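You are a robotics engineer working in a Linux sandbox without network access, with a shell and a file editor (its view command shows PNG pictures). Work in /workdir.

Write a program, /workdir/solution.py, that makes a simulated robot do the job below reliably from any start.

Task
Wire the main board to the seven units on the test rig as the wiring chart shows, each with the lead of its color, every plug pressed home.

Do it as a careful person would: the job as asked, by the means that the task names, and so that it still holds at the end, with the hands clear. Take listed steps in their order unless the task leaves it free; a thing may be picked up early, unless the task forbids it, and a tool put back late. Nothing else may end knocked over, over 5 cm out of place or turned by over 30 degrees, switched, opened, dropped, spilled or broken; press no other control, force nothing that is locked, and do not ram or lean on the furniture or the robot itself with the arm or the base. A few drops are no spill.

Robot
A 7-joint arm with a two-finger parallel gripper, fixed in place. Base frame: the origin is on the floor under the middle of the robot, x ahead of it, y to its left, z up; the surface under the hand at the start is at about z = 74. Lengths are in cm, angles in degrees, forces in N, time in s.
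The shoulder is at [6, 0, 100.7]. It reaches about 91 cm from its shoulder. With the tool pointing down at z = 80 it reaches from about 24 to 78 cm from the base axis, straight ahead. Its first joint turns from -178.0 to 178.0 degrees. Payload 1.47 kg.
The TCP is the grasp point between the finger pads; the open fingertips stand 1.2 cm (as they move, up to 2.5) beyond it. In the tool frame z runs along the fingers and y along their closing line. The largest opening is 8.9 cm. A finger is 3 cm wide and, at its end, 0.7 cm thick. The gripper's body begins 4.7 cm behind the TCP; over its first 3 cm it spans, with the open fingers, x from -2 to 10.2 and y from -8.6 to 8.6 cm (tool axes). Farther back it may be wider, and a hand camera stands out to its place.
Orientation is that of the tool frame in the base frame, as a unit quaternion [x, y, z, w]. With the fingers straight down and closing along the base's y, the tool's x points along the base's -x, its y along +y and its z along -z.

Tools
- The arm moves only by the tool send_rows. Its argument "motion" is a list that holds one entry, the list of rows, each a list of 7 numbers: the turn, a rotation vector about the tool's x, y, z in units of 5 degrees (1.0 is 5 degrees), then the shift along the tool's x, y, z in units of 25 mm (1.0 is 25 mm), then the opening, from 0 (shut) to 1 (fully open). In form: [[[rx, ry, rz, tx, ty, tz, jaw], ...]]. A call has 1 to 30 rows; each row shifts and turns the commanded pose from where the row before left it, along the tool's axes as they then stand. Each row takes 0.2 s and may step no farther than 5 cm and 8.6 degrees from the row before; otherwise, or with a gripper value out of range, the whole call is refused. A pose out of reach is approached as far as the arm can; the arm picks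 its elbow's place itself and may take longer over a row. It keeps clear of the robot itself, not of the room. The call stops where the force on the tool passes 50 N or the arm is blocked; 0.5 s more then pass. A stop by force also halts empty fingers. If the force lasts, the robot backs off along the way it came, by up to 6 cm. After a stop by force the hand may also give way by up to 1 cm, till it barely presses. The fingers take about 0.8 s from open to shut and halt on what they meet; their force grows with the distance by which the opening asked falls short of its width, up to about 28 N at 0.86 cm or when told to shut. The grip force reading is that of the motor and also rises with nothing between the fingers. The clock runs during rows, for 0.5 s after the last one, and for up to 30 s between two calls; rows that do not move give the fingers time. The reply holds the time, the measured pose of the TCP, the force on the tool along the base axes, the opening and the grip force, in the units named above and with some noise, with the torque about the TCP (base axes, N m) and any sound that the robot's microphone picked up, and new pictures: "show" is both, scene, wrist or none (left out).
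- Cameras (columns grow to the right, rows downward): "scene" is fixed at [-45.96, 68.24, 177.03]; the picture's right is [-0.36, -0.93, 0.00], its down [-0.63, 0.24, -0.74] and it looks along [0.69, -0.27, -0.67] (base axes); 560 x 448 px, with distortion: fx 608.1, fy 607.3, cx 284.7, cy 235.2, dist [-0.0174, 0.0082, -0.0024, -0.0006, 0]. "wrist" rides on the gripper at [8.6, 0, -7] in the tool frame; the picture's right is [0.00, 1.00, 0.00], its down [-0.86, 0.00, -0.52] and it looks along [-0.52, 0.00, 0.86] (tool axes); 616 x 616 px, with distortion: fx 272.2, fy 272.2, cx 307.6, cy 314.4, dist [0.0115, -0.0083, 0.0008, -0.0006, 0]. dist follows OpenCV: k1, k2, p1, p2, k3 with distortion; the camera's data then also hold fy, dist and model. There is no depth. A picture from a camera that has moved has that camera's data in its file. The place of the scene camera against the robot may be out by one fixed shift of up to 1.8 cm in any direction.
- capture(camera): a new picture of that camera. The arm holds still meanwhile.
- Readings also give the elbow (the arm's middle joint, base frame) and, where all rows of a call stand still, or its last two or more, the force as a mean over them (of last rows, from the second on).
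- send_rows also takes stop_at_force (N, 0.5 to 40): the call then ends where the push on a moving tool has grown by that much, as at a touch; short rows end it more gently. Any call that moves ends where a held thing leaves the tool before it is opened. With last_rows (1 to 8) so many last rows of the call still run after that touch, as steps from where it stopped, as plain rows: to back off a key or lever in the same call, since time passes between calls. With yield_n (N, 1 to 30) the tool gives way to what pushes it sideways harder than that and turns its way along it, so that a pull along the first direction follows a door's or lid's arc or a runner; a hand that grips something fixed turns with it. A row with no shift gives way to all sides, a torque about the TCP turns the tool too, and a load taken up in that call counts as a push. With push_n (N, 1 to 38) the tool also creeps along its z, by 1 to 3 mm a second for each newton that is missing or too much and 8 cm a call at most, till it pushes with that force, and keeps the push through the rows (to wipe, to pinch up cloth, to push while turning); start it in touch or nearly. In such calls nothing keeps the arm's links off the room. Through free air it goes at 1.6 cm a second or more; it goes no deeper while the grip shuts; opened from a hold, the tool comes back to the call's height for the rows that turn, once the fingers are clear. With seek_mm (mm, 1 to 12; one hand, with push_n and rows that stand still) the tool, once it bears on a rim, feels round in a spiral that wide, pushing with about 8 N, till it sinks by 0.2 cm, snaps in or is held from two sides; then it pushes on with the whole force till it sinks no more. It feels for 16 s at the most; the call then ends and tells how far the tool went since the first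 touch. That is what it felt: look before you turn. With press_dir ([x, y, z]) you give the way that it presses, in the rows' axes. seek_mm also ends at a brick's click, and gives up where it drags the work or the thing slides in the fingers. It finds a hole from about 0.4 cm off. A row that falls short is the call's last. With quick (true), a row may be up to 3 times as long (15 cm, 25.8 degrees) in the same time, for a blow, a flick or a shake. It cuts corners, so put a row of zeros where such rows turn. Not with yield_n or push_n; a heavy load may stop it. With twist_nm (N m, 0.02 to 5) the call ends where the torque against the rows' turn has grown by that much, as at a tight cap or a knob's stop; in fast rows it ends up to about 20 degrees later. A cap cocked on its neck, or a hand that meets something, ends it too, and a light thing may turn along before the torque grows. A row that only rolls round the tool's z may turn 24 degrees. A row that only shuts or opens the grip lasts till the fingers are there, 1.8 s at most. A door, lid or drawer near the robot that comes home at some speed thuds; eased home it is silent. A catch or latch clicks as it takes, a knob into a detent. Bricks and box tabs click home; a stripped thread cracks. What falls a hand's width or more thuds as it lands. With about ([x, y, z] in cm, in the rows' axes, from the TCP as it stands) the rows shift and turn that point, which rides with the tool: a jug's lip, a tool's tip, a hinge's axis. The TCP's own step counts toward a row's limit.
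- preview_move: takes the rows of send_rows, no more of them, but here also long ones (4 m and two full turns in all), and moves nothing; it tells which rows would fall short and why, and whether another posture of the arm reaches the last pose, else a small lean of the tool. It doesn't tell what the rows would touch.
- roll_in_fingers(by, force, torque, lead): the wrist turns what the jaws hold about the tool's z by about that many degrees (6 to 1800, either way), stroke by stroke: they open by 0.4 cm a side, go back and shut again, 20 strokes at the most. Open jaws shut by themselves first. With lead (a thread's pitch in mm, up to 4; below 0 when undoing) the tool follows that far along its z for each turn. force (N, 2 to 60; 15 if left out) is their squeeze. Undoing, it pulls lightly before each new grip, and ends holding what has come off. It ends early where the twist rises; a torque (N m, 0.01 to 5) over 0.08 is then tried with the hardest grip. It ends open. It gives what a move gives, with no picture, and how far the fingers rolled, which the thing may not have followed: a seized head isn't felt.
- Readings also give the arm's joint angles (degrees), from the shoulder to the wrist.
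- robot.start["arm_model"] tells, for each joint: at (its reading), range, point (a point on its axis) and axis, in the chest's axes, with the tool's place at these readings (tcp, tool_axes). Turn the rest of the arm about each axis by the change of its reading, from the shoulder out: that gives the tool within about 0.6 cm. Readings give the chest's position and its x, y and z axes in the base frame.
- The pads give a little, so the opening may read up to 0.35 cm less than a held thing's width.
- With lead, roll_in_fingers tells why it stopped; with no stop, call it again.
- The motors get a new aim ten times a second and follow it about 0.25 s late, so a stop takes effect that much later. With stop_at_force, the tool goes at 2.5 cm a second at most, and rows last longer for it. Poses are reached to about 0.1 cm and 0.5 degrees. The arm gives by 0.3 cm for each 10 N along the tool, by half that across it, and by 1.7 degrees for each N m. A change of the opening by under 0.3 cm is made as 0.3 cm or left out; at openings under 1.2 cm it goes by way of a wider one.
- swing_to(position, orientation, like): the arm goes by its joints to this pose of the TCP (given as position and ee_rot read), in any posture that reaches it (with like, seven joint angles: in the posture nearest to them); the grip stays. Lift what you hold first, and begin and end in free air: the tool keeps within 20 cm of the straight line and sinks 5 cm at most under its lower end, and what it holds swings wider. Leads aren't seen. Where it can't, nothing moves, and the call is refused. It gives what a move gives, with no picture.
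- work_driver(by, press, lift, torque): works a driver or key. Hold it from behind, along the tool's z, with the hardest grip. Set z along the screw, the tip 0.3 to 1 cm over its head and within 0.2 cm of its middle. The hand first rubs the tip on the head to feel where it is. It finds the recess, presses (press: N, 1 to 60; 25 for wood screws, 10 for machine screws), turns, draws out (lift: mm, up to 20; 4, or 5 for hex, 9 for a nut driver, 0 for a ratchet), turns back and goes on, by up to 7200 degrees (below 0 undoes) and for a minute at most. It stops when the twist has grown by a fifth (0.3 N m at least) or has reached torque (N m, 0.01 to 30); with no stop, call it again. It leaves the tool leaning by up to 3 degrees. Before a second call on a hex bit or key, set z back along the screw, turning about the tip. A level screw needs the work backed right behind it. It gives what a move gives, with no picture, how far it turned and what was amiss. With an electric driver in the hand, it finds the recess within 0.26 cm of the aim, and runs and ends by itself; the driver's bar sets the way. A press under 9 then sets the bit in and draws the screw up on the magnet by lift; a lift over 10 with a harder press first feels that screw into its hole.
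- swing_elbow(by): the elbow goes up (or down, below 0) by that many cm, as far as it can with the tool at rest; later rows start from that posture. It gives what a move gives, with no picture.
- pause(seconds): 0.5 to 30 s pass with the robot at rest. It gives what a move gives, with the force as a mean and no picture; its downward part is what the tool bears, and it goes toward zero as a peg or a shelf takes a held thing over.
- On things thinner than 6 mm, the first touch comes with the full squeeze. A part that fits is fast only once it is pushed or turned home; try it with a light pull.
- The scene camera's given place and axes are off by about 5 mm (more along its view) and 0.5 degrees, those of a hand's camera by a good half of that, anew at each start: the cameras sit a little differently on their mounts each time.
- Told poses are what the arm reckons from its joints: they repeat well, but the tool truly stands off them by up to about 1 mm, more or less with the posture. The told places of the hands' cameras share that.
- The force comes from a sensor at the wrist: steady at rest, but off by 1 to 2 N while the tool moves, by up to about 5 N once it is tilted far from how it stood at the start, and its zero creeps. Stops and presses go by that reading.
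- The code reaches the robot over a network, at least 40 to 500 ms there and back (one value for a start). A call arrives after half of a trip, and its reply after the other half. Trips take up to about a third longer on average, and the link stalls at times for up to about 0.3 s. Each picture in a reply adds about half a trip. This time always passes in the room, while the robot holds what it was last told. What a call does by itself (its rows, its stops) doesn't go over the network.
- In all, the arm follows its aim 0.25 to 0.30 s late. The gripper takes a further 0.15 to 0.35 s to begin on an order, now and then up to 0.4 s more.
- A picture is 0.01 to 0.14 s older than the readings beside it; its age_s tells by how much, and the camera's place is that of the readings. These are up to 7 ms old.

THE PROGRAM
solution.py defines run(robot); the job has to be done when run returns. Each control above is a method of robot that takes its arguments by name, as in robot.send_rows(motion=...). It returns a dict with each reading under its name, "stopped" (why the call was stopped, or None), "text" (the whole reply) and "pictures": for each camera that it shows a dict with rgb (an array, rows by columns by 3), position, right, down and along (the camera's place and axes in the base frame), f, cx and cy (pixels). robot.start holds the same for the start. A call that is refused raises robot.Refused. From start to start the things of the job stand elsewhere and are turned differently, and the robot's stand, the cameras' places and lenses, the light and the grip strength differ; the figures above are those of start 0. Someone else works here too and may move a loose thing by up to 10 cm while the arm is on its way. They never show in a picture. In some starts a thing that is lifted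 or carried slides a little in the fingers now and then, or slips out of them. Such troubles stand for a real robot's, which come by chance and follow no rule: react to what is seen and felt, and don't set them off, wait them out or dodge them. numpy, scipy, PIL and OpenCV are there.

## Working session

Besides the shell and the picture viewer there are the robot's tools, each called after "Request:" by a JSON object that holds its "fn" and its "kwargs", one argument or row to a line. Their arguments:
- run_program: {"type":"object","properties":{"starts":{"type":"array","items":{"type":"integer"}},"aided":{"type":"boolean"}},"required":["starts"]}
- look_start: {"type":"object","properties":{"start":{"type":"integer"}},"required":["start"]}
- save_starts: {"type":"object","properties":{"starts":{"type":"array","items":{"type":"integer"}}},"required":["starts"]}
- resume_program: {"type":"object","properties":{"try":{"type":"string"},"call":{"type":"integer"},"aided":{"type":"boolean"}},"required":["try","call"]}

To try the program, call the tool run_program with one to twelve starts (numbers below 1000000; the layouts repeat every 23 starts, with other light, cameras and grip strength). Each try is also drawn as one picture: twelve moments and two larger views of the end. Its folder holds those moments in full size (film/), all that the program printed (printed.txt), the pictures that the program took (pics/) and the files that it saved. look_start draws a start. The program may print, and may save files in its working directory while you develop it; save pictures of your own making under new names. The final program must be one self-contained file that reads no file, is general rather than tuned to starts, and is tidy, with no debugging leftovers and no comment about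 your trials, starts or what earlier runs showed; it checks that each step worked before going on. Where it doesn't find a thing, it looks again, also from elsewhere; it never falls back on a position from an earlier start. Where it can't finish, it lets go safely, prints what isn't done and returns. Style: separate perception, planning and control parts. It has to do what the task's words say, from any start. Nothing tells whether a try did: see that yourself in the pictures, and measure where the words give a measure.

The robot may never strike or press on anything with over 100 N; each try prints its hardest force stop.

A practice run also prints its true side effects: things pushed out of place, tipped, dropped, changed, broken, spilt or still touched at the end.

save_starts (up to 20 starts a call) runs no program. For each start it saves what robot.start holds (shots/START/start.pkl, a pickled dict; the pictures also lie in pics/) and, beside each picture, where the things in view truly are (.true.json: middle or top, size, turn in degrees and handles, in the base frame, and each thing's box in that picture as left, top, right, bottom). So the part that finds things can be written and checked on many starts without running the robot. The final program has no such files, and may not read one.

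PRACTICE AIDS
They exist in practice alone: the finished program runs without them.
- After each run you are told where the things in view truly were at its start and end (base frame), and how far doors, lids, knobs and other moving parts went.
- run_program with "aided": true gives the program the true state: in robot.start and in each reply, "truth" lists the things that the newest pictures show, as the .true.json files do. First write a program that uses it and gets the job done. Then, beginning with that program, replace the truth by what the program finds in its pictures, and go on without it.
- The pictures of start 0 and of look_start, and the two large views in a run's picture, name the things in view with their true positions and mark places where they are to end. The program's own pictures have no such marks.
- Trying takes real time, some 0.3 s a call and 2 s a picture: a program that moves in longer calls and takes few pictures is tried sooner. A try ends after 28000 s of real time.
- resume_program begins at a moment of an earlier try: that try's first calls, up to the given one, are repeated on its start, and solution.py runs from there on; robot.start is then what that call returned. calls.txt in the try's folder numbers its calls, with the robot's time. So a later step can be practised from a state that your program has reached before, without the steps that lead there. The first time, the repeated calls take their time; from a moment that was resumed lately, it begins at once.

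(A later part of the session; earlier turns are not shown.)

```bash
cd /workdir; cat src/c_kin.py src/c_plan.py src/d_arm.py
```

```text
# ---------------------------------------------------------------- planning: the arm

# Spheres that cover wrist, gripper body and camera, in the tool frame: x, y, z, radius.
HAND = np.array([[0, 0, -25, 4.2], [0, 0, -20, 4.0], [0, 0, -15, 4.0], [0, 2.3, -10.5, 3.2], [0, -2.3, -10.5, 3.2],
                 [0, 3.4, -6.3, 2.2], [0, -3.4, -6.3, 2.2], [0, 0, -6.5, 2.2], [9.0, 0, -7.8, 2.2], [6.0, 0, -10.0, 1.2]])
# Spheres that cover one finger; y counts outward from its pad.
FINGER = np.array([[x, 0.35, z, 0.35] for x in (-1.2, -0.4, 0.4, 1.2) for z in (2.15, 1.3, 0.4)] +
                  [[x, y, z, r] for x in (-0.8, 0.8) for y, z, r in ((0.7, -0.8, 0.7), (1.0, -2.2, 0.9), (2.0, -3.8, 1.3))])
FINGER_REACH, FINGER_WIDTH = 2.45, 3.0


class Kinematics:
    """The arm's model; every method works on a batch of postures (degrees)."""

    def __init__(self, start):
        model = start["arm_model"]
        chest = Pose(np.array(start["chest position"], float), np.array(start["chest axes"], float).T)
        self.zero = np.array(model["at"], float)
        self.low, self.high = np.array(model["range"], float).T
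        self.points = chest.out(model["point"])
        self.axes = unit(np.array(model["axis"], float) @ chest.R.T)
        self.cross = np.array([np.cross(np.eye(3), axis) for axis in self.axes])
        self.tool = Pose(chest.out(model["tcp"]),
                         from_rotvec(rotvec(chest.R @ np.array(model["tool_axes"], float).T)))

    def forward(self, q):
        """Tool positions and rotations, and each joint's point and axis."""
        count = len(q)
        angles = np.radians(q - self.zero)[:, :, None, None]
        joints = np.eye(3) + np.sin(angles) * self.cross + (1 - np.cos(angles)) * (self.cross @ self.cross)
        R, shift = np.tile(np.eye(3), (count, 1, 1)), np.zeros((count, 3))
        points, directions = np.empty((count, 7, 3)), np.empty((count, 7, 3))
        for i in range(7):
            points[:, i], directions[:, i] = R @ self.points[i] + shift, R @ self.axes[i]
            R = R @ joints[:, i]
            shift = points[:, i] - R @ self.points[i]
        return R @ self.tool.p + shift, R @ self.tool.R, points, directions

    def inverse(self, pose, q, rounds):
        """Least joint motion from q to the pose, as the arm itself resolves it; also the miss in cm."""
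        for remaining in range(rounds, -1, -1):
            p, R, points, directions = self.forward(q)
            error = np.hstack([(pose.p - p) / 30, rotvec(pose.R @ R.transpose(0, 2, 1))])
            if not remaining:
                return q, 30 * np.linalg.norm(error, axis=1)
            Jt = np.concatenate([np.cross(directions, p[:, None] - points) / 30, directions], axis=2)
            step = (Jt @ np.linalg.solve(Jt.transpose(0, 2, 1) @ Jt + 1e-3 * np.eye(6), error[..., None]))[..., 0]
            step *= np.minimum(1, 0.4 / (np.abs(step).max(axis=1, keepdims=True) + 1e-9))
            q = np.clip(q + np.degrees(step), self.low, self.high)

    def postures(self, pose, near):
        """A spread of distinct postures that reach the pose."""
        bearing = heading(pose.p - self.points[0])
        seeds = [near] + [[wrap(bearing - swivel * side), side * (20 + 0.5 * abs(swivel)), swivel * side, 100,
                           roll, pitch, spin]
                          for swivel in (-60, -30, 0, 30, 60) for side in (1, -1)
                          for roll, pitch in ((0, 70), (80, 70), (-80, 70), (150, 30), (-150, 30))
                          for spin in (-110, 0, 110)]
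        q, miss = self.inverse(pose, np.array(seeds, float), 22)
        kept = []
        for posture in q[miss < 0.05]:
            if all(np.abs(posture - other).max() > 12 for other in kept):
                kept.append(posture)
        return np.array(kept).reshape(-1, 7)

    def spheres(self, q):
        """Centres and radii of spheres that cover elbow, forearm, wrist and hand."""
        p, R, points, a = self.forward(q)
        elbow, wrist = points[:, 3], points[:, 5]
        links = [(elbow, 5.5), (elbow - 6 * a[:, 3], 5.5), (wrist - 25 * a[:, 4], 5.0),
                 (wrist - 25 * a[:, 4] - 6 * a[:, 3], 5.0), (wrist - 17 * a[:, 4], 4.8),
                 (wrist - 9 * a[:, 4] - 3 * a[:, 5], 4.5), (wrist + a[:, 5], 4.0), (wrist - 4.5 * a[:, 5], 4.2)]
        hand = p[:, None] + HAND[:, :3] @ R.transpose(0, 2, 1)
        return (np.concatenate([np.stack([c for c, _ in links], axis=1), hand], axis=1),
                np.r_[[r for _, r in links], HAND[:, 3]])

    def self_clearance(self, centres, radii):
        """The gap between wrist or hand and the arm's own column, stand and upper arm."""
        shoulder, outer, size = self.points[0], centres[:, 6:], radii[6:]
        nearest = shoulder + UP * np.clip(outer[..., 2:] - shoulder[2], -100, 0)
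        column = np.linalg.norm(outer - nearest, axis=2) - size - 9.0
        limb = centres[:, :1] - shoulder
        share = np.clip(((outer - shoulder) * limb).sum(2) / (limb ** 2).sum(2), 0, 1)
        upper = np.linalg.norm(outer - shoulder - share[..., None] * limb, axis=2) - size - 7.5
        hand = np.linalg.norm(centres[:, 11:, None] - centres[:, None, 2:6], axis=3) - radii[11:, None] - radii[2:6]
        return np.minimum(np.minimum(column, upper).min(axis=1), hand.min(axis=(1, 2)) + 1.0)


class Room:
    """What the arm must keep off: the bench top and a set of boxes."""

    def __init__(self, boxes=()):
        self.boxes = dict(boxes)

    def put(self, name, frame, low, high):
        low, high = np.array(low, float), np.array(high, float)
        self.boxes[name] = (Pose(frame.out((low + high) / 2), frame.R), (high - low) / 2)

    def box_gap(self, points):
        gap = np.full(points.shape[:-1], np.inf)
        for frame, half in self.boxes.values():
            beyond = np.abs(frame.into(points)) - half
            gap = np.minimum(gap, np.linalg.norm(np.maximum(beyond, 0), axis=-1) + np.minimum(beyond.max(axis=-1), 0))
        return gap

    def gap(self, points):
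        return np.minimum(points[..., 2] - BENCH_Z, self.box_gap(points))

    def hand_gap(self, tool, opening):
        """The clearance of the hand and its fingers at this pose and opening."""
        finger = FINGER + [0, opening / 2, 0, 0]
        spheres = np.vstack([HAND + [0, 0, 0, 0.2], finger, finger * [1, -1, 1, 1]])
        return float((self.gap(tool.out(spheres[:, :3])) - spheres[:, 3]).min())


class Planner:
    """Chooses postures in which a tool path stays reachable and clear, and ways to get into them."""

    def __init__(self, kinematics, room):
        self.kinematics, self.room = kinematics, room
        self.random = np.random.default_rng(0)

    def margin(self, q):
        """The smallest reserve of each posture, in cm or what counts as much; below 0 is unsafe."""
        model = self.kinematics
        centres, radii = model.spheres(q)
        gaps = self.room.gap(centres) - radii
        hand = gaps[:, -len(HAND):].min(axis=1)
        limits = np.minimum(q - model.low, model.high - q).min(axis=1)
        return np.minimum.reduce([gaps[:, :-len(HAND)].min(axis=1) - 2.0, np.where(hand < 0, hand - 2, np.inf),
                                  model.self_clearance(centres, radii) - 2.0, (limits - 2) / 3, (q[:, 3] - 25) / 4])

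    def follow(self, q, start, waypoints):
        """The margins when the tool goes along the waypoints from each of the postures q."""
        worst, q = np.full(len(q), np.inf), q.copy()
        for pose in subdivide(start, waypoints, 4.0, 10.0):
            live = worst >= -2
            if not live.any():
                break
            before = q[live]
            q[live], miss = self.kinematics.inverse(pose, before, 3)
            jump = np.abs(q[live] - before).max(axis=1)
            worst[live] = np.minimum.reduce([worst[live], self.margin(q[live]), np.where(miss > 0.3, -9, np.inf),
                                             (50 - jump) / 5])
        return worst

    def can_follow(self, now, start, waypoints, reserve=0.0):
        return self.follow(now[None], start, waypoints)[0] >= reserve

    def starts(self, now, waypoints, reserve):
        """Postures at the first waypoint from which the rest can be followed, the best first."""
        q = self.kinematics.postures(waypoints[0], now)
        if not len(q):
            return q
        margins = np.minimum(self.margin(q), self.follow(q, waypoints[0], waypoints[1:]))
        elbow = self.kinematics.forward(q)[2][:, 3, 2] - self.kinematics.points[0, 2]
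        worth = np.minimum(margins, 3.0) + np.minimum(elbow, 20) / 12 - np.abs(q - now).max(axis=1) / 100
        return q[[index for index in np.argsort(-worth) if margins[index] >= reserve]]

    def swing_margin(self, starts, goals):
        """The margins of straight joint moves, which must stay high and near the straight line."""
        shares = np.linspace(0, 1, 15)[:, None, None]
        q = (starts + shares * (goals - starts)).reshape(-1, 7)
        tips = self.kinematics.forward(q)[0].reshape(len(shares), -1, 3)
        astray = np.linalg.norm(tips - tips[0] - shares * (tips[-1] - tips[0]), axis=2)
        sunk = np.minimum(tips[0, :, 2], tips[-1, :, 2]) - tips[..., 2]
        centres, radii = self.kinematics.spheres(q)
        low = (self.room.gap(centres) - radii).min(axis=1).reshape(len(shares), -1)
        margins = [self.margin(q).reshape(len(shares), -1), low - 4, self.room.gap(tips) - 8, 16 - astray, 3.5 - sunk]
        margins = np.array(margins)
        return (margins[:, 1:] - np.minimum(margins[:, :1], 0) * (1.5 - 1.5 * shares[1:, 0])).min(axis=(0, 1))

    def swings(self, now, goal):
        """Postures to swing through in order to reach the goal; empty if no safe way is found."""
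        if self.swing_margin(now[None], goal[None])[0] >= 0:
            return [goal]
        for stops, spread in ((1, 15), (1, 35), (2, 20), (2, 40)):
            shares = np.linspace(0, 1, stops + 2)[:, None, None]
            chains = now + shares * (goal - now) + np.zeros((1, 300, 7))
            chains[1:-1] += self.random.normal(0, spread, (1, 300, 7)) + self.random.normal(0, 8, (stops, 300, 7))
            safe = np.minimum.reduce([self.swing_margin(a, b) for a, b in zip(chains, chains[1:])]) >= 0
            safe &= (chains[1:-1, :, 3] < 145).all(axis=0)
            if safe.any():
                lengths = np.abs(np.diff(chains, axis=0)).max(axis=2).sum(axis=0)
                return list(chains[1:, np.argmin(np.where(safe, lengths, np.inf))])
        return []


# ---------------------------------------------------------------- planning: looks, grips and ways

CAMERA = np.array([8.6, 0.0, -7.0])     # the hand camera's place in the tool frame
CAMERA_DIP = 31.1                       # the angle between its view and the fingers
TRAVEL_HEIGHT = 22.0                    # the tool crosses the bench this high, above the cords' arches
HANG_HEIGHT = 30.0                      # a plug held this high lifts the lead's other plug off the bench

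# `plug` is the plug's pose with its x toward the camera, and `hold` the tool's pose in that frame.
Grip = namedtuple("Grip", "plug hold width opening")


def gaze(target, distance, side, tilt, slant=0.0, above=10.0):
    """The tool pose from which the camera sees the target `above` degrees over the picture's middle.

    The camera is on the hand's `side` (a heading) and stands `tilt` degrees out that way from the target's
    vertical, and `slant` degrees across."""
    def leaning(degrees):
        return -UP * np.cos(np.radians(degrees)) - level(side) * np.sin(np.radians(degrees))

    R = axes(leaning(tilt + above - CAMERA_DIP), level(side))
    return Pose(target, turn(level(side), slant)) @ Pose(-distance * leaning(tilt) - R @ CAMERA, R)


def raised(tool):
    return tool.moved(UP * max(BENCH_Z + TRAVEL_HEIGHT - tool.p[2], 0))


def stereo_ways(target, side):
    """Pairs of tool poses that see the target from two directions, the handiest first."""
    for aside in (0, 40, -40, 90, -90, 180):
        for tilt, slants in itertools.product((-12, -30, 10), ((-22, 22), (-40, 0), (40, 0))):
            yield [gaze(target, 21.0, side + aside, tilt, slant) for slant in slants]


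def hold(depth, lean):
    """The tool in the frame of a plug `depth` thick: it leans back over the cord, fingers behind the front face."""
    R = turn([0, 1, 0], lean - 90)
    corner = np.array([0.22 - depth / 2, 0, ROUND_BODY[2] - 0.25 - FINGER_WIDTH * np.cos(np.radians(lean))])
    return Pose(corner + FINGER_WIDTH / 2 * R[:, 0] - FINGER_REACH * R[:, 2], R)


def grips(lead, plug, leans, room, floor):
    """The grips on a plug for which the hand has room, the best first. The fingers stay `floor` over the bench."""
    found = []
    for quarter, twist, (rank, lean) in itertools.product(range(4), (0, 12, -12, 25, -25), enumerate(leans)):
        depth, width = 2 * np.roll(lead.body[:2], quarter)
        frame = plug.turned(UP, 90 * quarter + twist)
        relative = hold(depth, lean)
        slope = abs(frame.R[2, 1])
        if (frame @ relative).R[2, 2] > -0.25 or slope > 0.6 or frame.R[2, 0] < -0.3:
            continue
        for play, least in itertools.product((1.6, 0.9), (-0.5, 0.0, 0.3)):
            tips = (frame @ relative).out([[x, y * (width + play + 1.4) / 2, FINGER_REACH] for x in (-1.5, 1.5) for y in (-1, 1)])
            lift = max((BENCH_Z + floor - tips[:, 2].min()) / max(frame.R[2, 0], 0.4), least)
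            grip = Grip(frame, relative.moved([lift, 0, 0]), width, width + play)
            if lift < floor + 0.25 and room.hand_gap(frame @ grip.hold, grip.opening) > 0.05:
                found.append((0.3 * rank + abs(twist) / 10 + max(lift, 4 * lift) + 2 * slope + (play < 1), grip))
                break
    return [grip for _, grip in sorted(found, key=lambda item: item[0])]


def squared(grip, tool):
    """The grip as it stands once the fingers have shut at this pose, centring the plug and squaring it up."""
    plug = tool.inverse() @ grip.plug
    along = unit(plug.R[:, 2] * [1, 0, 1])
    plug = Pose(plug.p * [1, 0, 1], axes(along, np.cross([0, 1, 0], along)))
    return grip._replace(plug=tool @ plug, hold=plug.inverse())


def seats(rig, socket, lead, grip, sides, room):
    """The plug's poses in a socket for which the hand has room, with the camera toward each of `sides`."""
    for side in sides:
        if lead.body is FLAT_BODY and side % 180 != (0 if grip.width > 1.5 else 90):
            continue
        seat = rig @ Pose(SOCKETS[socket] + UP * lead.body[2], plug_axes(side, 90))
        if room.hand_gap(seat @ grip.hold, grip.width + 0.7) > 0.05:
            yield seat


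def attitude(plug):
    """The heading toward which a plug tips, and how far it dips."""
    yaw = heading(plug.R[:, 1]) + 90
    return yaw, float(np.degrees(np.arctan2(-plug.R[2, 2], plug.R[:, 2] @ level(yaw))))


def sweep(stops):
    """Plug poses through stops given as position, heading and dip, which all change evenly."""
    poses = [Pose(stops[0][0], plug_axes(*stops[0][1:]))]
    for first, second in zip(stops, stops[1:]):
        count = int(np.ceil((abs(second[1] - first[1]) + abs(second[2] - first[2]) + 1) / 35))
        for share in np.arange(1, count + 1) / count:
            place, yaw, dip = (a + share * (b - a) for a, b in zip(first, second))
            poses.append(Pose(place, plug_axes(yaw, dip)))
    return poses


def turns(start, goal):
    """The goal heading as reached from the start by the short and, unless it is far, by the long way round."""
    short = wrap(goal - start)
    return [start + short] + ([start + short - np.sign(short) * 360] if abs(short) > 90 else [])


def above(place, height):
    return np.r_[place[:2], BENCH_Z + height]


def hoist(plug, tail):
    """Stops that lift a plug till its lead hangs free, without dragging the `tail` end far."""
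    yaw, dip = attitude(plug)
    over = plug.p + 0.55 * (tail - plug.p)
    return [(plug.p + 5 * UP, yaw, dip), (above(over, HANG_HEIGHT - 5), yaw, 25), (above(over, HANG_HEIGHT), yaw, 25)]


def laying_ways(rig, first_stops, outward, landing, last_stops):
    """Ways that set a hanging lead's free plug down at `landing` and draw the cord out toward `outward`."""
    yaw, place = first_stops[-1][1], rig.out([*landing, 0]) + 7 * outward * rig.R[:, 0]
    for drawing in turns(yaw, heading(outward * rig.R[:, 0])):
        yield sweep(first_stops + [(above(place, HANG_HEIGHT), drawing, 25), (above(place, HANG_HEIGHT - 7), drawing, 25)]
                    + last_stops(drawing))


def ways_to_board(rig, lead, grip, first_stops, room):
    """Ways into the board's socket that leave the other plug lying in front of the rig."""
    along = SOCKETS[lead.board, 0]
    for swing, outward in itertools.product((0, 30, 60, 90, 180), (np.sign(along),) if along else (1, -1)):
        for seat in seats(rig, lead.board, lead, grip, [-90 + outward * (90 - swing)], room):
            def last_stops(drawing):
                yaw = drawing + wrap(attitude(seat)[0] - drawing + outward) - outward
                return [(rig.out([along - 3 * outward, -8, 17]), (drawing + yaw) / 2, 55), (seat.p + 7 * UP, yaw, 90)]

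            for way in laying_ways(rig, first_stops, outward, (along - 18 * outward, -17), last_stops):
                yield way + [seat]


def ways_to_bench(rig, lead, grip, first_stops, room):
    """Ways that lay the whole lead out along the free strip in front of the rig."""
    for outward in (-1, 1):
        end = rig.out([13 * outward, -14, (lead.body[:2].sum() - grip.width / 2) + 0.15])
        yield from laying_ways(rig, first_stops, outward, (-19 * outward, -14),
                               lambda drawing: [(end + 4 * UP, drawing, 0), (end, drawing, 0)])


def ways_to_unit(rig, lead, grip, room):
    """Ways that take a half-connected lead's free plug over the board into its unit's socket."""
    yaw, dip = attitude(grip.plug)
    toward = np.sign(SOCKETS[lead.unit, 0] - SOCKETS[lead.board, 0]) or 1
    sides = [-90 + toward * swing for swing in (0, 30, -30, 60, -60, 90, -90, 180)]
    for seat in seats(rig, lead.unit, lead, grip, sides, room):
        middle = (grip.plug.p + rig.out(SOCKETS[lead.board]) + seat.p) / 3
        for goal in turns(yaw, attitude(seat)[0]):
            yield sweep([(grip.plug.p + 4 * UP, yaw, dip),
                         (above(0.6 * grip.plug.p + 0.4 * middle, 13), yaw + 0.15 * (goal - yaw), max(dip, 40)),
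                         (above(middle, 18), yaw + 0.7 * (goal - yaw), 80),
                         (above(seat.p, 16), goal, 90)]) + [seat]


def pressing_pose(seat, grip):
    """The tool's pose for the push: the plug tips back a little, which sets the gripped patch right over its pin."""
    tip = (ROUND_BODY[2] + PIN_LENGTH) * UP
    return seat.at(tip).turned([0, 1, 0], 3).at(-tip) @ grip.hold


def pecks():
    """Offsets along the plug's x and y at which its pin is tried on a socket, the likeliest first."""
    spots = [(0.2 * (along + across % 2 / 2), 0.17 * across) for along in range(-3, 4) for across in range(-2, 3)]
    return sorted(spots, key=lambda spot: np.hypot(spot[0], 1.3 * spot[1]))[:23]


def withdrawal(tool):
    """Back along the fingers from a plug that has been let go, and up."""
    clear = tool.at([0, 0, -5])
    return [clear, raised(clear)]


def tool_path(grip, way):
    """The tool's poses for taking the plug along its way and leaving it at the end."""
    path = [pose @ grip.hold for pose in way]
    return path + withdrawal(path[-1])


def furnish(room, rig):
    """Enters the rig and the wall behind it."""
    room.put("plate", rig, [-22.6, -7.1, 0], [22.6, 14.1, 0.85])
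    room.put("board", rig, [-14.1, -6.4, 0], [14.1, 2.5, 2.9])
    room.put("board sockets", rig, [-12.1, -1.3, 0], [12.1, 1.3, 3.8])
    room.put("units", rig, [-22.4, 3.5, 0], [22.4, 13.5, 3.45])
    room.put("motors", rig, [-21.5, 8.9, 0], [21.5, 13.5, 5.0])
    room.put("wall", rig, [-120, 44, 0], [120, 70, 120])


def put_chart(room, chart, doubt):
    room.put("chart", chart, [-21.3 - doubt, 0, -4], [21.3 + doubt, 30.3 + doubt, 0.3 + doubt])
    room.put("chart stand", Pose(chart.p, axes(UP, chart.R[:, 0])), [-21.3, 0, 0], [21.3, 24, 1])
    room.put("chart back", Pose(chart.p, axes(UP, chart.R[:, 0])), [-21.3, 12, 0], [21.3, 24, 22])


def put_plug(room, name, lead, plug):
    room.put(name, plug, -lead.body - BOOT_LENGTH * UP, lead.body + PIN_LENGTH * UP)


# ---------------------------------------------------------------- control: the arm


class Setback(Exception):
    """A step did not go as planned; the caller looks again and retries."""


class Arm:
    """Sends moves to the robot and keeps its latest readings."""

    FULL_OPENING = 8.9

    def __init__(self, robot, room):
        self.robot = robot
        self.planner = Planner(Kinematics(robot.start), room)
        self.opening = robot.start["width"]
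        self.sounds = ""
        self.note(robot.start)

    def note(self, reply):
        self.pose = Pose(np.array(reply["position"], float), Rotation.from_quat(reply["ee_rot"]).as_matrix())
        self.q = np.array(reply["joint angles"], float)
        self.width = reply["width"]
        self.sounds += str(reply.get("heard") or "")
        return reply

    def send(self, rows, **options):
        jaw = float(np.clip(self.opening / self.FULL_OPENING, 0, 1))
        return self.note(self.robot.send_rows(motion=[[[float(x) for x in row] + [jaw] for row in rows]], **options))

    def try_move(self, waypoints, step=4.5, **options):
        """Goes through the waypoints in straight lines; returns the last reply."""
        poses = [self.pose] + subdivide(self.pose, waypoints, step, 8.0)
        rows = [np.r_[np.degrees(rotvec(a.R.T @ b.R)) / 5, a.into(b.p) / 2.5] for a, b in zip(poses, poses[1:])]
        for first in range(0, len(rows), 30):
            reply = self.send(rows[first:first + 30], **options)
            if reply["stopped"]:
                break
        return reply

    def move(self, waypoints, step=4.5):
        stopped = self.try_move(waypoints, step)["stopped"]
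        if stopped:
            raise Setback(f"the arm was stopped: {stopped}")

    def nudge(self, shift):
        """Shifts the commanded pose, which differs from the true one under load; returns the force felt then."""
        reply = self.send([np.r_[0, 0, 0, self.pose.R.T @ shift / 2.5]] + [np.zeros(6)] * 3)
        if reply["stopped"]:
            raise Setback(f"the arm was stopped: {reply['stopped']}")
        return np.array(reply.get("mean force", reply["ft_force"]), float)

    def jaws(self, opening):
        self.opening = opening
        self.send([np.zeros(6)] * 2)

    def picture(self, camera="wrist"):
        reply = self.robot.capture(camera=camera)
        self.sounds += str(reply.get("heard") or "")
        return reply["pictures"][camera]

    def press(self, tool, toward, most):
        """Pushes a held plug straight down toward the tool pose, step by step, and eases off again.

        Sideways forces are given way to, except along `toward`, where the plug could buckle in the fingers.
        Returns how far it sank after the first touch; a push that sinks nothing ends early."""
        start, commanded, force = self.pose.p, np.zeros(3), np.zeros(3)
        rest, heard, touch, sunk = self.nudge(np.zeros(3)), len(self.sounds), None, 0.0
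        while force[2] < (most if sunk > 0.07 else 16) and "snap" not in self.sounds[heard:] and commanded[2] > -4:
            step = 0.02 * force * [1, 1, 0] - 0.25 * UP
            if sunk < 0.3:
                step -= toward * (toward @ (step + 0.8 * (self.pose.p - tool.p)))
            commanded += step
            force = self.nudge(step) - rest
            if touch is None and force[2] > 2.5:
                touch = self.pose.p[2]
            sunk = 0.0 if touch is None else touch - self.pose.p[2]
            if self.pose.p[2] < tool.p[2] - 0.8:
                break
        self.nudge(self.pose.p - start - commanded)
        return sunk

    def holds_fast(self):
        """Whether the held plug stands a light pull."""
        rest, height, pulled, force = self.nudge(np.zeros(3)), self.pose.p[2], 0.0, 0.0
        while force < 4.0 and pulled < 0.6:
            pulled += 0.12
            force = (rest - self.nudge(0.12 * UP))[2]
        fast = force >= 4.0 and self.pose.p[2] < height + 0.15
        self.nudge(-pulled * UP)
        return fast

    def rise(self):
        if raised(self.pose).p[2] > self.pose.p[2] + 1:
            self.move([raised(self.pose)])

    def swing(self, posture):
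        position, R = self.planner.kinematics.forward(posture[None])[:2]
        reply = self.note(self.robot.swing_to(position=position[0].tolist(), like=posture.tolist(),
                                              orientation=Rotation.from_matrix(R[0]).as_quat().tolist()))
        if reply["stopped"]:
            raise Setback(f"the arm was stopped: {reply['stopped']}")

    def reach(self, way, reserve=0.5):
        """Brings the tool to a way's first pose, in a posture that suits the rest; tells whether there is one."""
        planner = self.planner
        near = np.linalg.norm(way[0].p - self.pose.p) < 16 and angle_between(way[0].R, self.pose.R) < 70
        lead_in = [way[0]] if near else [raised(self.pose), raised(way[0]), way[0]]
        if angle_between(way[0].R, self.pose.R) < 110 and planner.can_follow(self.q, self.pose, lead_in + way[1:] + [raised(way[-1])], 2.0):
            self.move(lead_in)
            return True
        for posture in planner.starts(self.q, [raised(way[0])] + way + [raised(way[-1])], reserve)[:4]:
            self.rise()
            try:
                stops = planner.swings(self.q, posture)
                for stop in stops:
                    self.swing(stop)
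            except self.robot.Refused:
                continue
            if stops and planner.can_follow(self.q, self.pose, way):
                self.move([way[0]])
                return True
        return False

    def reach_any(self, ways):
        """Goes to the start of the first of these ways that the arm can follow, and returns it."""
        for way in ways:
            if min(self.planner.room.hand_gap(pose, 3.0) for pose in way) > 2 and self.reach(way):
                return way
        raise Setback("the arm finds no pose from which to look")
```

```bash
cd /workdir; cat src/e_job.py; cat tmp/dev.py; cat tmp/fake.py
```

```text
# ---------------------------------------------------------------- control: the job

# Places on the bench, in the rig's frame, over which loose leads are looked for.
SIDES, STRIP = ((-36, 6), (36, 6)), (0, -10)
SEARCH_SPOTS = SIDES + (STRIP, (-48, -8), (48, -8), (-44, 24), (44, 24))
# How far the tool leans from square to the plug, in order of preference.
PLUGGING_LEANS, CARRYING_LEANS = (68, 62, 74, 56, 50), (20, 0, 40, 60)
# How high the fingers stay over the bench: as low as they can, or clear of a cord beside the plug.
LOW, OVER_CORDS = 0.17, 0.55
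MOST_SETBACKS = 9

Sighting = namedtuple("Sighting", "pose crowded")


class Record:
    """What is known of one lead."""

    def __init__(self):
        self.plugs = []         # sightings of its plugs on the bench
        self.buried = 0.0       # how much of its cord lies under others
        self.tries = 0          # failed tries at its present step
        self.setbacks = 0       # failed tries in all


class Bench:
    """Looks at the bench and keeps what is known of it."""

    def __init__(self, arm, room):
        self.arm, self.room = arm, room
        self.rig, self.mount, self.leads = None, None, []
        self.seated = {}        # socket: the pose of the plug in it
        self.records = {colour: Record() for colour in (*HUES, "white")}

    def look(self):
        return View(self.arm.picture(), self.mount, self.rig)

    def view(self, target, distance, side=90, tilt=-10, above=15):
        """A picture of a place in the rig's frame, from about the direction asked for."""
        facing = heading(self.rig.R[:, 0]) + side
        self.arm.reach_any([gaze(self.rig.out(target), distance + back, facing + aside, tilt + lean, above=above)]
                           for back in (0, 5) for aside in (0, 25, -25) for lean in (0, -12, 12))
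        return self.look()

    def find_rig(self, views):
        """Finds the rig and the chart roughly, in these views or else in new ones."""
        for bearing in (0, 40, -40, None):
            self.rig, score = max([(locate_board(view)) for view in views] + [(None, 0)], key=lambda item: item[1])
            if score > 0.3:
                break
            if bearing is None:
                raise Setback("the main board was not found")
            self.arm.reach_any([[gaze(above(45 * level(bearing), 0), 48, bearing, -10)]])
            views = [View(self.arm.picture(camera)) for camera in ("wrist", "scene")]
        furnish(self.room, self.rig)
        chart, score = max((locate_chart(view, self.rig) for view in views), key=lambda item: item[1])
        if score > 0.65:
            put_chart(self.room, chart, 3.0)
        else:
            self.room.put("chart", self.rig.at([0, 14, 0]).turned([1, 0, 0], 60), [-32, 0, -12], [32, 34, 0])

    def survey(self, views, aside):
        """Measures the rig and the camera's mount, and reads the chart; `aside` shifts the viewpoints."""
        self.find_rig(views)
        top = self.view([aside, 3, 3.7], 24, tilt=-12 + aside)
        self.rig, score = align_row(top, self.rig)
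        if score < 0.4:
            raise Setback("the board's sockets were not found")
        front = self.view([aside, 22, 13], 36 - abs(aside) / 2, tilt=-35)
        sides = [self.view([0, 3, 3.7], 22, side + 3 * aside, 25) for side in (0, -90)]
        self.rig, self.mount, slots, agreeing = calibrate([top] + sides, self.rig)
        if agreeing < 3:
            raise Setback("the views of the sockets disagree")
        furnish(self.room, self.rig)
        front.camera = front.told @ self.mount
        chart, score = locate_chart(front, self.rig)
        wiring, sureness = read_chart(front, chart, top, self.rig)
        if score < 0.55 or sureness < 0.2:
            raise Setback("the chart could not be read")
        put_chart(self.room, chart, 0.3)
        self.leads = [Lead(colour, FLAT_BODY if slots[board] + slots[COUNT + place] > 0 else ROUND_BODY, board, COUNT + place)
                      for board, (colour, place) in enumerate(wiring)]

    def in_the_open(self, place, view):
        """Whether a place is on the bench, off the rig, and not hidden from this view."""
        along, away, _ = self.rig.into(place)
        sight = place + np.linspace(0, 1, 40)[:, None] * (view.camera.p - place)
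        return abs(along) < 64 and -26 < away < 42 and self.room.box_gap(sight).min() > 0

    def ends(self, lead):
        """The sockets in which the lead's plugs are seated."""
        return [socket for socket in (lead.board, lead.unit) if socket in self.seated]

    def loose(self, but=None):
        return [lead for lead in self.leads if not self.ends(lead) and lead is not but]

    def scan(self, spot):
        """Updates what is known of the loose leads round a place on the bench."""
        view = self.view([*spot, 0], 39, tilt=-18)
        for lead in self.loose():
            record, others = self.records[lead.colour], self.loose(but=lead)
            seen = lying_plugs(view, lead, self.in_the_open)
            elsewhere = [plug for plug in record.plugs if np.linalg.norm(self.rig.into(plug.pose.p)[:2] - spot) > 22
                         and all(np.linalg.norm(plug.pose.p - pose.p) > 11 for pose in seen)]
            record.plugs = ([Sighting(pose, crowded(view, pose, others)) for pose in seen] + elsewhere)[:2]
            if len(seen) == 2:
                record.buried = buried_length(view, lead, seen, others)

    def search(self, lead):
        """Looks for a loose lead anew: where it was last seen, in front of the rig, then all over the bench."""
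        record = self.records[lead.colour]
        last = [self.rig.into(plug.pose.p)[:2] for plug in record.plugs]
        spots = sorted(SEARCH_SPOTS, key=lambda spot: np.linalg.norm(np.mean(last, axis=0) - spot) if last else spot != STRIP)
        record.plugs, record.buried = [], 0.0
        for count, spot in enumerate(dict.fromkeys([spots[0], STRIP] + spots)):
            with contextlib.suppress(Setback):
                self.scan(spot)
            if len(record.plugs) >= (1 if count else 2):
                return
        raise Setback(f"the {lead.colour} lead was not found")

    def inspect(self, lead, place, side, reach):
        """The exact pose of the lead's plug within `reach` of a place, from two close views."""
        for _ in range(3):
            way = self.arm.reach_any(stereo_ways(place, side))
            views = [self.look()]
            self.arm.move(way[1:])
            views.append(self.look())
            found = standing_plugs(views, lead, lambda point, view: np.linalg.norm(point - place) < reach
                                   and self.in_the_open(point, view))
            if not found:
                side += 50
                continue
            plug = min(found, key=lambda pose: np.linalg.norm(pose.p - place))
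            if np.linalg.norm(plug.p - place) < 8:
                return plug
            place = plug.p
        raise Setback(f"the {lead.colour} plug was not found")

    def clutter(self, lead):
        """The room with the other leads' loose plugs in it."""
        room = Room(self.room.boxes)
        for other in self.loose(but=lead):
            for index, plug in enumerate(self.records[other.colour].plugs):
                put_plug(room, (other.colour, index), other, plug.pose)
        return room

    def tail(self, lead, plug):
        """Where a loose lead's other plug is."""
        others = [other.pose.p for other in self.records[lead.colour].plugs if np.linalg.norm(other.pose.p - plug.p) > 11]
        return others[0] if others else plug.out([0, 0, -28])

    def enter(self, lead, socket, plug):
        self.seated[socket] = plug
        put_plug(self.room, socket, lead, plug)

    def strike(self, socket):
        del self.seated[socket], self.room.boxes[socket]

    def check(self):
        for side, tilt in ((90, -35), (60, -30), (120, -30), (90, 0)):
            self.view([0, 3, 5], 27, side, tilt)


class Hand:
    """Takes, carries, plugs in and lets go of one plug at a time."""

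    def __init__(self, arm, bench):
        self.arm, self.bench = arm, bench
        self.grip = None        # while a plug is in the fingers
        self.trail = []         # the tool's poses since it took the plug off the bench

    def plans(self, lead, plug, leans, floor, ways_for):
        """Grips on a plug, each with a whole tool path that the arm can follow, the safest first."""
        candidates = grips(lead, plug, leans, self.bench.clutter(lead), floor)[:10]
        for reserve, grip in itertools.product((1.5, 0.4), candidates):
            tool = grip.plug @ grip.hold
            if not len(self.arm.planner.starts(self.arm.q, [tool.moved(8 * UP), tool], reserve)):
                continue
            for way in itertools.islice(ways_for(grip), 5):
                path = [tool.moved(8 * UP), tool] + tool_path(grip, way)
                if len(self.arm.planner.starts(self.arm.q, [raised(tool)] + path, reserve)):
                    yield grip, path, reserve

    def approach(self, lead, plug, leans, floor, ways_for):
        """Brings the hand over a plug, in a grip and posture that suit one of the ways; returns the grip."""
        for grip, path, reserve in itertools.islice(self.plans(lead, plug, leans, floor, ways_for), 4):
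            self.arm.opening = grip.opening
            if self.arm.reach(path, reserve):
                return grip
        raise Setback(f"the arm finds no grip on the {lead.colour} plug")

    def grasp(self, lead, grip):
        """Closes in on a plug on the bench, following it if it has shifted, and takes it."""
        for height in (2.4, 0.0):
            self.arm.move([(grip.plug @ grip.hold).moved(height * UP)], step=2.0 if height else 1.0)
            seen = follow_plug(self.bench.look(), lead, grip.plug, grip.width)
            if seen is None:
                raise Setback(f"the {lead.colour} plug is not where it was")
            grip = grip._replace(plug=seen)
        offset = (grip.plug @ grip.hold).inverse() @ self.arm.pose
        if np.linalg.norm(offset.p) > 0.2 or angle_between(offset.R, np.eye(3)) > 6:
            self.arm.move([grip.plug @ grip.hold])
        self.shut(lead, grip, 0.17)
        self.trail = [self.arm.pose]

    def shut(self, lead, grip, tolerance):
        self.arm.jaws(0)
        if not -0.17 < self.arm.width - grip.width < tolerance:
            raise Setback(f"the fingers did not close squarely on the {lead.colour} plug")
        self.grip = squared(grip, self.arm.pose)._replace(width=grip.width)

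    def carry(self, ways):
        """Takes the held plug along a way that the arm can follow, to just over its end, and returns that end."""
        ways = list(ways)
        for reserve, way in itertools.product((0.0, -1.5), ways):
            path = tool_path(self.grip, way)
            if self.arm.planner.can_follow(self.arm.q, self.arm.pose, path, reserve):
                self.arm.move(path[:1], step=2.0)
                self.arm.move(path[1:len(way) - 1])
                self.trail += path[:len(way) - 1]
                if not self.holding():
                    raise Setback("the plug slipped from the fingers")
                return way[-1]
        raise Setback("the arm finds no way on with the plug")

    def holding(self):
        return self.grip is not None and self.arm.width > self.grip.width - 0.25

    def press_home(self, seat):
        """Tries the held plug's pin on the socket till it sinks in, and pushes till the plug is fast."""
        tool = pressing_pose(seat, self.grip)
        self.arm.move([tool.moved(UP * (PIN_LENGTH + 1.0))], step=2.5)
        self.arm.try_move([tool.moved(UP * 0.3)], step=0.16, stop_at_force=3)
        clear = UP * (self.arm.pose.p[2] - tool.p[2] + 0.3)
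        for offset in pecks():
            aim = tool.moved(seat.R[:, :2] @ offset)
            self.arm.move([self.arm.pose.moved(UP * (aim.p + clear - self.arm.pose.p)), aim.moved(clear)])
            heard = len(self.arm.sounds)
            sunk = self.arm.press(aim, seat.R[:, 0], 30)
            if "snap" in self.arm.sounds[heard:] or (sunk > 0.6 and self.arm.holds_fast()):
                return
            if sunk > 0.3 or not self.holding():
                break
        raise Setback("the plug did not go home")

    def let_go(self):
        """Opens the fingers and draws them back along their length."""
        self.arm.jaws(self.arm.width + 0.8)
        self.grip = None
        self.arm.move(withdrawal(self.arm.pose), step=3.0)

    def set_down(self, tool):
        """Lowers the held plug onto the bench, lets go and lifts the hand."""
        self.arm.try_move([tool], step=0.5, stop_at_force=4)
        self.lift_off()

    def lift_off(self):
        self.arm.jaws(max(self.arm.width, min(self.arm.width + 1.6, 3.4)))
        self.grip = None
        self.arm.move([self.arm.pose.moved(3 * UP), raised(self.arm.pose.moved(3 * UP))], step=3.0)

    def recover(self):
        """After a setback: a held plug goes back where it came from, and the hand goes up."""
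        with contextlib.suppress(Setback):
            if self.holding() and len(self.trail) > 1:
                self.arm.move([self.arm.pose.moved(2 * UP)], step=1.0)
                self.arm.move(self.trail[:0:-1])
                return self.set_down(self.trail[0])
        with contextlib.suppress(Setback):
            self.lift_off()


class Job:
    """Surveys the rig and connects the leads one by one."""

    def __init__(self, robot):
        self.start_views = [View(picture) for picture in robot.start["pictures"].values()]
        self.room = Room()
        self.arm = Arm(robot, self.room)
        self.bench = Bench(self.arm, self.room)
        self.hand = Hand(self.arm, self.bench)

    def plug_in(self, lead, socket, ways_for):
        seat = self.hand.carry(ways_for(self.hand.grip))
        self.hand.press_home(seat)
        self.hand.trail = []
        self.bench.enter(lead, socket, seat)
        self.hand.let_go()

    def lay_out(self, lead, ways_for):
        """Lays the held lead out in front of the rig, from where either plug is easy to take."""
        self.hand.set_down(self.hand.carry(ways_for(self.hand.grip)) @ self.hand.grip.hold)
        self.bench.records[lead.colour].plugs = []
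        self.bench.search(lead)

    def connect_board(self, lead):
        """Plugs a loose lead into the board, or lays it out first where neither plug can go there directly."""
        bench, record = self.bench, self.bench.records[lead.colour]
        if record.tries or not record.plugs:
            bench.search(lead)
        plugs = sorted(record.plugs, key=lambda plug: (plug.crowded, -plug.pose.R[:, 2] @ plug.pose.p))
        options = [(PLUGGING_LEANS, LOW, ways_to_board), (CARRYING_LEANS, LOW, ways_to_bench)]
        if record.tries % 3 == 2:
            options, plugs = [(CARRYING_LEANS, OVER_CORDS, ways_to_bench)], plugs[::-1 if record.tries % 2 else 1]
        for (leans, floor, ways_to), plug in itertools.product(options, plugs):
            def ways_for(grip):
                return ways_to(bench.rig, lead, grip, hoist(grip.plug, bench.tail(lead, grip.plug)), self.room)

            if any(self.hand.plans(lead, plug.pose, leans, floor, ways_for)):
                pose = bench.inspect(lead, plug.pose.p, heading(plug.pose.R[:, 2]) + 30 * (record.tries % 3), 12)
                self.hand.grasp(lead, self.hand.approach(lead, pose, leans, floor, ways_for))
                if ways_to is ways_to_bench:
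                    return self.lay_out(lead, ways_for)
                return self.plug_in(lead, lead.board, ways_for)
        raise Setback(f"no plug of the {lead.colour} lead can be taken")

    def connect_unit(self, lead):
        """Takes the free plug of a lead that is in the board to its unit."""
        bench = self.bench

        def ways_for(grip):
            return ways_to_unit(bench.rig, lead, grip, self.room)

        outward = np.sign(bench.seated[lead.board].R[:, 0] @ bench.rig.R[:, 0] + np.sign(SOCKETS[lead.board, 0]) * 2)
        place = bench.rig.out([SOCKETS[lead.board, 0] - 15 * outward, -13, 1])
        side = heading(place - bench.seated[lead.board].p) + 40 * (bench.records[lead.colour].tries % 3)
        pose = bench.inspect(lead, place, side, 26)
        self.hand.grasp(lead, self.hand.approach(lead, pose, PLUGGING_LEANS, LOW, ways_for))
        self.plug_in(lead, lead.unit, ways_for)

    def start_over(self, lead, socket):
        """Pulls a half-connected lead out again and lays it out in front of the rig."""
        bench, plug = self.bench, self.bench.seated[socket]

        def ways_for(grip):
            return ways_to_bench(bench.rig, lead, grip, [(above(grip.plug.p, 14), *attitude(grip.plug))], self.room)

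        bench.strike(socket)
        try:
            grip = self.hand.approach(lead, plug, PLUGGING_LEANS, LOW, ways_for)
            self.arm.move([grip.plug @ grip.hold], step=1.5)
            self.hand.shut(lead, grip, 0.6)
        except Setback:
            bench.enter(lead, socket, plug)
            raise
        self.hand.trail = []
        self.lay_out(lead, ways_for)

    def next_lead(self):
        """A half-connected lead first; then one that lies on top and free, the flat plugs before the round."""
        def order(lead):
            record = self.bench.records[lead.colour]
            return (not self.bench.ends(lead), record.tries // 3, record.buried > 0.25,
                    any(plug.crowded for plug in record.plugs), lead.body is not FLAT_BODY, abs(SOCKETS[lead.unit, 0]))

        return min((lead for lead in self.unfinished() if self.bench.records[lead.colour].setbacks < MOST_SETBACKS),
                   key=order, default=None)

    def unfinished(self):
        return [lead for lead in self.bench.leads if len(self.bench.ends(lead)) < 2]

    def advance(self, lead):
        """Takes the lead one step further."""
        bench, record = self.bench, self.bench.records[lead.colour]
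        ends = bench.ends(lead)
        if not ends:
            self.connect_board(lead)
        elif ends == [lead.board] and record.tries % 3 < 2:
            self.connect_unit(lead)
        else:
            self.start_over(lead, ends[0])

    def connect_all(self):
        bench, stale = self.bench, set(SIDES)
        while (lead := self.next_lead()) is not None:
            record = bench.records[lead.colour]
            if stale and not bench.ends(lead):
                with contextlib.suppress(Setback):
                    bench.scan(stale.pop())
                continue
            places = [bench.rig.into(plug.pose.p)[0] for plug in record.plugs] if not bench.ends(lead) else []
            stale |= {side for side in SIDES if any(abs(along - side[0]) < 18 for along in places)}
            try:
                self.advance(lead)
                record.tries = 0
            except Setback as setback:
                print(f"{lead.colour} lead: {setback}")
                record.tries += 1
                record.setbacks += 1
                self.hand.recover()

    def work(self):
        for aside in (0, 5, -5, 9):
            try:
                self.bench.survey(self.start_views if aside in (0, 5) else [], aside)
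                break
            except Setback as setback:
                print(setback)
        else:
            return print("Not done: no lead is connected.")
        self.connect_all()
        self.bench.check()
        for lead in self.unfinished():
            print(f"Not done: the {lead.colour} lead from J{lead.board + 1}.")


def run(robot):
    Job(robot).work()


# ---- practice instrumentation (never part of the final file)
import pickle as _pk, time as _time
np.set_printoptions(precision=2,suppress=True,linewidth=220)
_S=dict(t=0,truth=[],job=None,n=0,call=0,press=None)
def _ypr(R):
    z=R[:,2]; y=heading(z); p=-np.degrees(np.arcsin(z[2])); r=heading((plug_axes(y,p).T@R)[:,0]); return np.array([y,p,r]).round(0)
def _pl(P):
    r=_S['job'].bench.rig; P=r.inverse()@P; return f'{P.p.round(1)} {_ypr(P.R)}'
def _log(*a):
    s=f"[{_S['call']} {_S['t']:.0f}s] "+' '.join(str(x) for x in a)
    open('log.txt','a').write(s+'\n')
def _truth(colour,P):
    c=[t for t in _S['truth'] if t['name']==colour+' plug']
    if not c: return ''
    t=min(c,key=lambda t:np.linalg.norm(t['centre']-P.p)); y=_ypr(P.R)
    return f"| err {P.into(t['centre'])} dpitch {90-t['tilt']-y[1]:.0f}"
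class _Rob:
    def __init__(s,r): s.r=r; s.start=r.start; s.Refused=r.Refused
    def __getattr__(s,n):
        def f(**k):
            _S['call']+=1
            try: rep=getattr(s.r,n)(**k)
            except s.r.Refused as e:
                _log('REFUSED',n,str(e)[:150],np.round(k.get('like',[]))); raise
            _S['t']=rep.get('time',_S['t']); _S['last']=rep
            if rep.get('truth') is not None and rep.get('pictures'): _S['truth']=rep['truth']
            if n=='capture':
                _S['n']+=1; p=dict(rep['pictures'][k['camera']]); p['rgb']=cv2.imencode('.png',p['rgb'])[1]
                j=_S['job']; b=j.bench; _pk.dump(dict(pic=p,truth=rep.get('truth'),mount=b.mount and tuple(b.mount),rig=b.rig and tuple(b.rig),tool=tuple(j.arm.pose),
                    seated={k:tuple(v) for k,v in b.seated.items()},grip=j.hand.grip and (tuple(j.hand.grip.hold),j.hand.grip.width)),open(f"v{_S['call']:03d}.pkl",'wb'))
            elif n=='swing_to':
                off=np.abs(np.array(rep['joint angles'])-k['like']).max().round()
                if off>12 or rep.get('stopped'): _log('  swing',np.round(k['like']),'off',off,rep.get('stopped'))
            if _S['press'] is not None and 'mean force' in rep: _S['press'].append((rep['position'][2],rep['mean force'][2],rep.get('heard') or ''))
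            elif (rep.get('stopped') and 'stop_at_force' not in k) or rep.get('heard'):
                _log('  >',(rep.get('stopped') or '')[:110],'heard',rep.get('heard'),'F',rep.get('ft_force'),'w',rep.get('width'))
            return rep
        return f
def _wrap(cls,name,pre=None,post=None):
    g=getattr(cls,name)
    def f(self,*a,**k):
        if pre: pre(self,*a,**k)
        try: r=g(self,*a,**k)
        except Setback as e:
            _S['press']=None
            if not getattr(e,'_l',0): e._l=1; _log('SETBACK',name,str(e)[:200],'w',_S['job'].arm.width,'q',_S['job'].arm.q.round())
            raise
        if post: post(self,r,*a,**k)
        return r
    setattr(cls,name,f)
def _gr(g): return f'lean {np.degrees(np.arctan2(g.hold.R[2,2],-g.hold.R[0,2])):.0f} w {g.width:.1f} open {g.opening:.1f} tipx {g.hold.out([-1.5,0,FINGER_REACH])[0]:.2f}'
def _inhand(self):
    if 'truth' in _S['last'] or _LOOK: self.bench.look(); return _truth(_S['lead'].colour,self.arm.pose@self.grip.hold.inverse())
    return ''
_LOOK=True
def _pressed(s,r,tool,*a):
    P=_S['press']; _S['press']=None; _log('   press',' '.join(f'{z-tool.p[2]:.2f}/{f-P[0][1]:.0f}{h}' for z,f,h in P[1:-1]))
_wrap(Bench,'survey',post=lambda s,r,*a:_log('rig',s.rig.p,round(heading(s.rig.R[:,0]),1),'mount',s.mount.p,np.degrees(rotvec(s.mount.R)),'grip',_S['last'].get('gripper_force'),''.join(f'{l.colour[0]}{l.unit-7}{"f" if l.body is FLAT_BODY else ""} ' for l in s.leads)))
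_wrap(Bench,'scan',post=lambda s,r,spot:_log('scan',spot,' '.join(l.colour+':'+''.join('(%.0f,%.0f%s)'%(*s.rig.into(p.pose.p)[:2],'c'*int(p.crowded)) for p in s.records[l.colour].plugs)+(f'b{s.records[l.colour].buried:.1f}' if s.records[l.colour].buried>.05 else '') for l in s.loose() if any(np.linalg.norm(s.rig.into(p.pose.p)[:2]-spot)<30 for p in s.records[l.colour].plugs))))
_wrap(Bench,'inspect',post=lambda s,r,lead,*a:_log('  inspect',lead.colour,_pl(r),f'h {hover(lead,r):.1f}',_truth(lead.colour,r)))
_wrap(Bench,'search'); _wrap(Bench,'check',post=lambda s,r:_log('check',r)); _wrap(Hand,'approach')
_wrap(Hand,'grasp',post=lambda s,r,lead,g:_log('  grasped',_gr(s.grip),'width',s.arm.width,'N',_S['last'].get('gripper_force'),_truth(lead.colour,s.grip.plug)))
_wrap(Hand,'carry',post=lambda s,r,w:_log('  carried side',round(attitude(s.bench.rig.inverse()@r)[0]),'w',s.arm.width,_inhand(s)))
_wrap(Arm,'press',pre=lambda *a:_S.update(press=[]),post=_pressed)
_wrap(Arm,'holds_fast',post=lambda s,r:_log('   holds',r))
_wrap(Hand,'press_home',post=lambda s,r,seat:_log('  HOME off',seat.into((s.arm.pose@s.grip.hold.inverse()).out([0,0,2.1]))-[0,0,2.1]))
for _n in ('connect_board','connect_unit','start_over','lay_out'): _wrap(Job,_n,pre=lambda s,lead,*a,_n=_n:(_S.update(lead=lead),_log('==',_n,lead.colour)))
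def run(robot):
    job=Job(_Rob(robot)); _S['job']=job; t=_time.process_time()
    try: job.work()
    finally:
        _log('end',sorted(job.bench.seated),'sounds',job.arm.sounds,'cpu',round(_time.process_time()-t)); print('seated',len(job.bench.seated),'time',_S['t'])
import sys,glob,pickle,json,time
for _f in sorted(glob.glob('/workdir/src/[a-e]*.py')): exec(open(_f).read())
np.set_printoptions(precision=1,suppress=True,linewidth=220)
W=[('blue',0,0,1),('red',0,1,0),('purple',1,2,4),('yellow',0,3,3),('white',1,4,2),('green',1,5,6),('orange',0,6,5)]
LEADS=[Lead(c,FLAT_BODY if f else ROUND_BODY,j,7+u) for c,f,j,u in W]
class Fake:
    class Refused(Exception): pass
    def __init__(s,st): s.start=st; s.k=Kinematics(st); s.q=np.array(st['joint angles']); s.t=0; s.w=8.9; s.nsw=0; s.maxq4=0
    def pose(s): p,R=s.k.forward(s.q[None])[:2]; return Pose(p[0],R[0])
    def rep(s):
        P=s.pose(); return {'position':P.p,'ee_rot':Rotation.from_matrix(P.R).as_quat(),'joint angles':s.q,'ft_force':[0,0,0],'width':s.w,'stopped':None,'heard':'snap'}
    def send_rows(s,motion,**k):
        P=s.pose()
        for r in motion[0]:
            P=P@Pose(np.array(r[3:6])*2.5,from_rotvec(np.radians(np.array(r[:3])*5))); s.q=s.k.inverse(P,s.q[None],4)[0][0]; s.t+=.2
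        s.t+=.8; s.w=max(r[6]*8.9,s.grip); return s.rep()
    def swing_to(s,position,orientation,like):
        s.t+=1.3+np.abs(s.q-like).max()/55; s.q=np.array(like); s.nsw+=1; s.maxq4=max(s.maxq4,like[3]); return s.rep()
def layout(k,rng):
    st=pickle.load(open(f'/workdir/shots/{k}/start.pkl','rb')); v=View(st['pictures']['scene']); rig,_=locate_board(v); ch,sc=locate_chart(v,rig)
    t=json.load(open(glob.glob(f'/workdir/shots/{k}/pics/*scene*.true.json')[0])); t=t if isinstance(t,list) else t.get('things',t)
    loose={}
    for l in LEADS:
        P=[np.array(x['centre']) for x in t if x['name']==l.colour+' plug']
        if len(P)<2:
            u=-rng.uniform(28,48); v0=rng.uniform(-17,2); P=[rig.out([u,v0,.7]),rig.out([u+rng.normal(0,3),v0+28.4,.7])]
        loose[l.colour]=[Pose(a,plug_axes(heading(a-b)+rng.normal(0,6))) for a,b in (P,P[::-1])]
    return st,rig,ch,loose
def survey(s,*a):
    s.rig=T[1]; furnish(s.room,s.rig); put_chart(s.room,T[2],3.0)
    s.view([0, 3, 3.7], 24, tilt=-12); s.view([0, 22, 13], 36, tilt=-35); [s.view([0, 3, 3.7], 22, side, 25) for side in (0, -90)]
    put_chart(s.room,T[2],.3); s.leads=LEADS
    for c,P in T[3].items(): s.records[c].plugs=[Sighting(p,False) for p in P]
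def scan(s,spot):
    s.view([*spot,0],39,tilt=-18)
    for c,P in T[3].items(): s.records[c].plugs=[Sighting(p,False) for p in P]
def inspect(s,lead,place,side,reach):
    way=s.arm.reach_any(stereo_ways(place,side)); s.arm.move(way[1:])
    if lead.board in s.seated:
        r=rng; pitch=r.uniform(0,30); P=Pose(place+[r.normal(0,1.5),r.normal(0,1.5),0],plug_axes(heading(place-s.seated[lead.board].p)+r.normal(0,20),pitch,r.uniform(0,180) if pitch>12 else 90*r.integers(2)))
        return P.moved(-UP*hover(lead,P))
    P=min(T[3][lead.colour],key=lambda p:np.linalg.norm(p.p-place)); return P.moved(-UP*hover(lead,P))
Bench.survey,Bench.scan,Bench.inspect=survey,scan,inspect
_shut,_carry=Hand.shut,Hand.carry
def shut(s,lead,grip,t): f.grip=grip.width; s.lead=lead; _shut(s,lead,grip,t)
def carry(s,ways):
    e=_carry(s,ways); l=s.lead; grip=s.grip
    if e.p[2]<77: T[3][l.colour]=[e.moved([0,0,-.15]),e.at([0,0,-28]).turned([1,0,0],180).moved([0,0,-.15])]
    out.append(f"{l.colour[:3]}{'B' if l.board in s.bench.seated else 'A' if e.p[2]>77 else 'R'}:{np.degrees(np.arctan2(grip.hold.R[2,2],-grip.hold.R[0,2])):.0f}/{wrap(attitude(s.bench.rig.inverse()@e)[0]):.0f}"); return e
Hand.shut,Hand.carry=shut,carry
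follow_plug=lambda v,l,p,w:p
Bench.look=lambda s:None
if __name__=='__main__':
  for k in map(int,sys.argv[1:]):
    rng=np.random.default_rng(k); T=layout(k%12,rng); f=Fake(T[0]); f.grip=0; j=Job(f); t=time.time(); out=[]
    try: j.work()
    except Setback as e: print('!!',e)
    print(k,'seated',len(j.bench.seated),f'sim {f.t:.0f} real {time.time()-t:.0f} swings {f.nsw} q4 {f.maxq4:.0f}',' '.join(out),flush=True)
```

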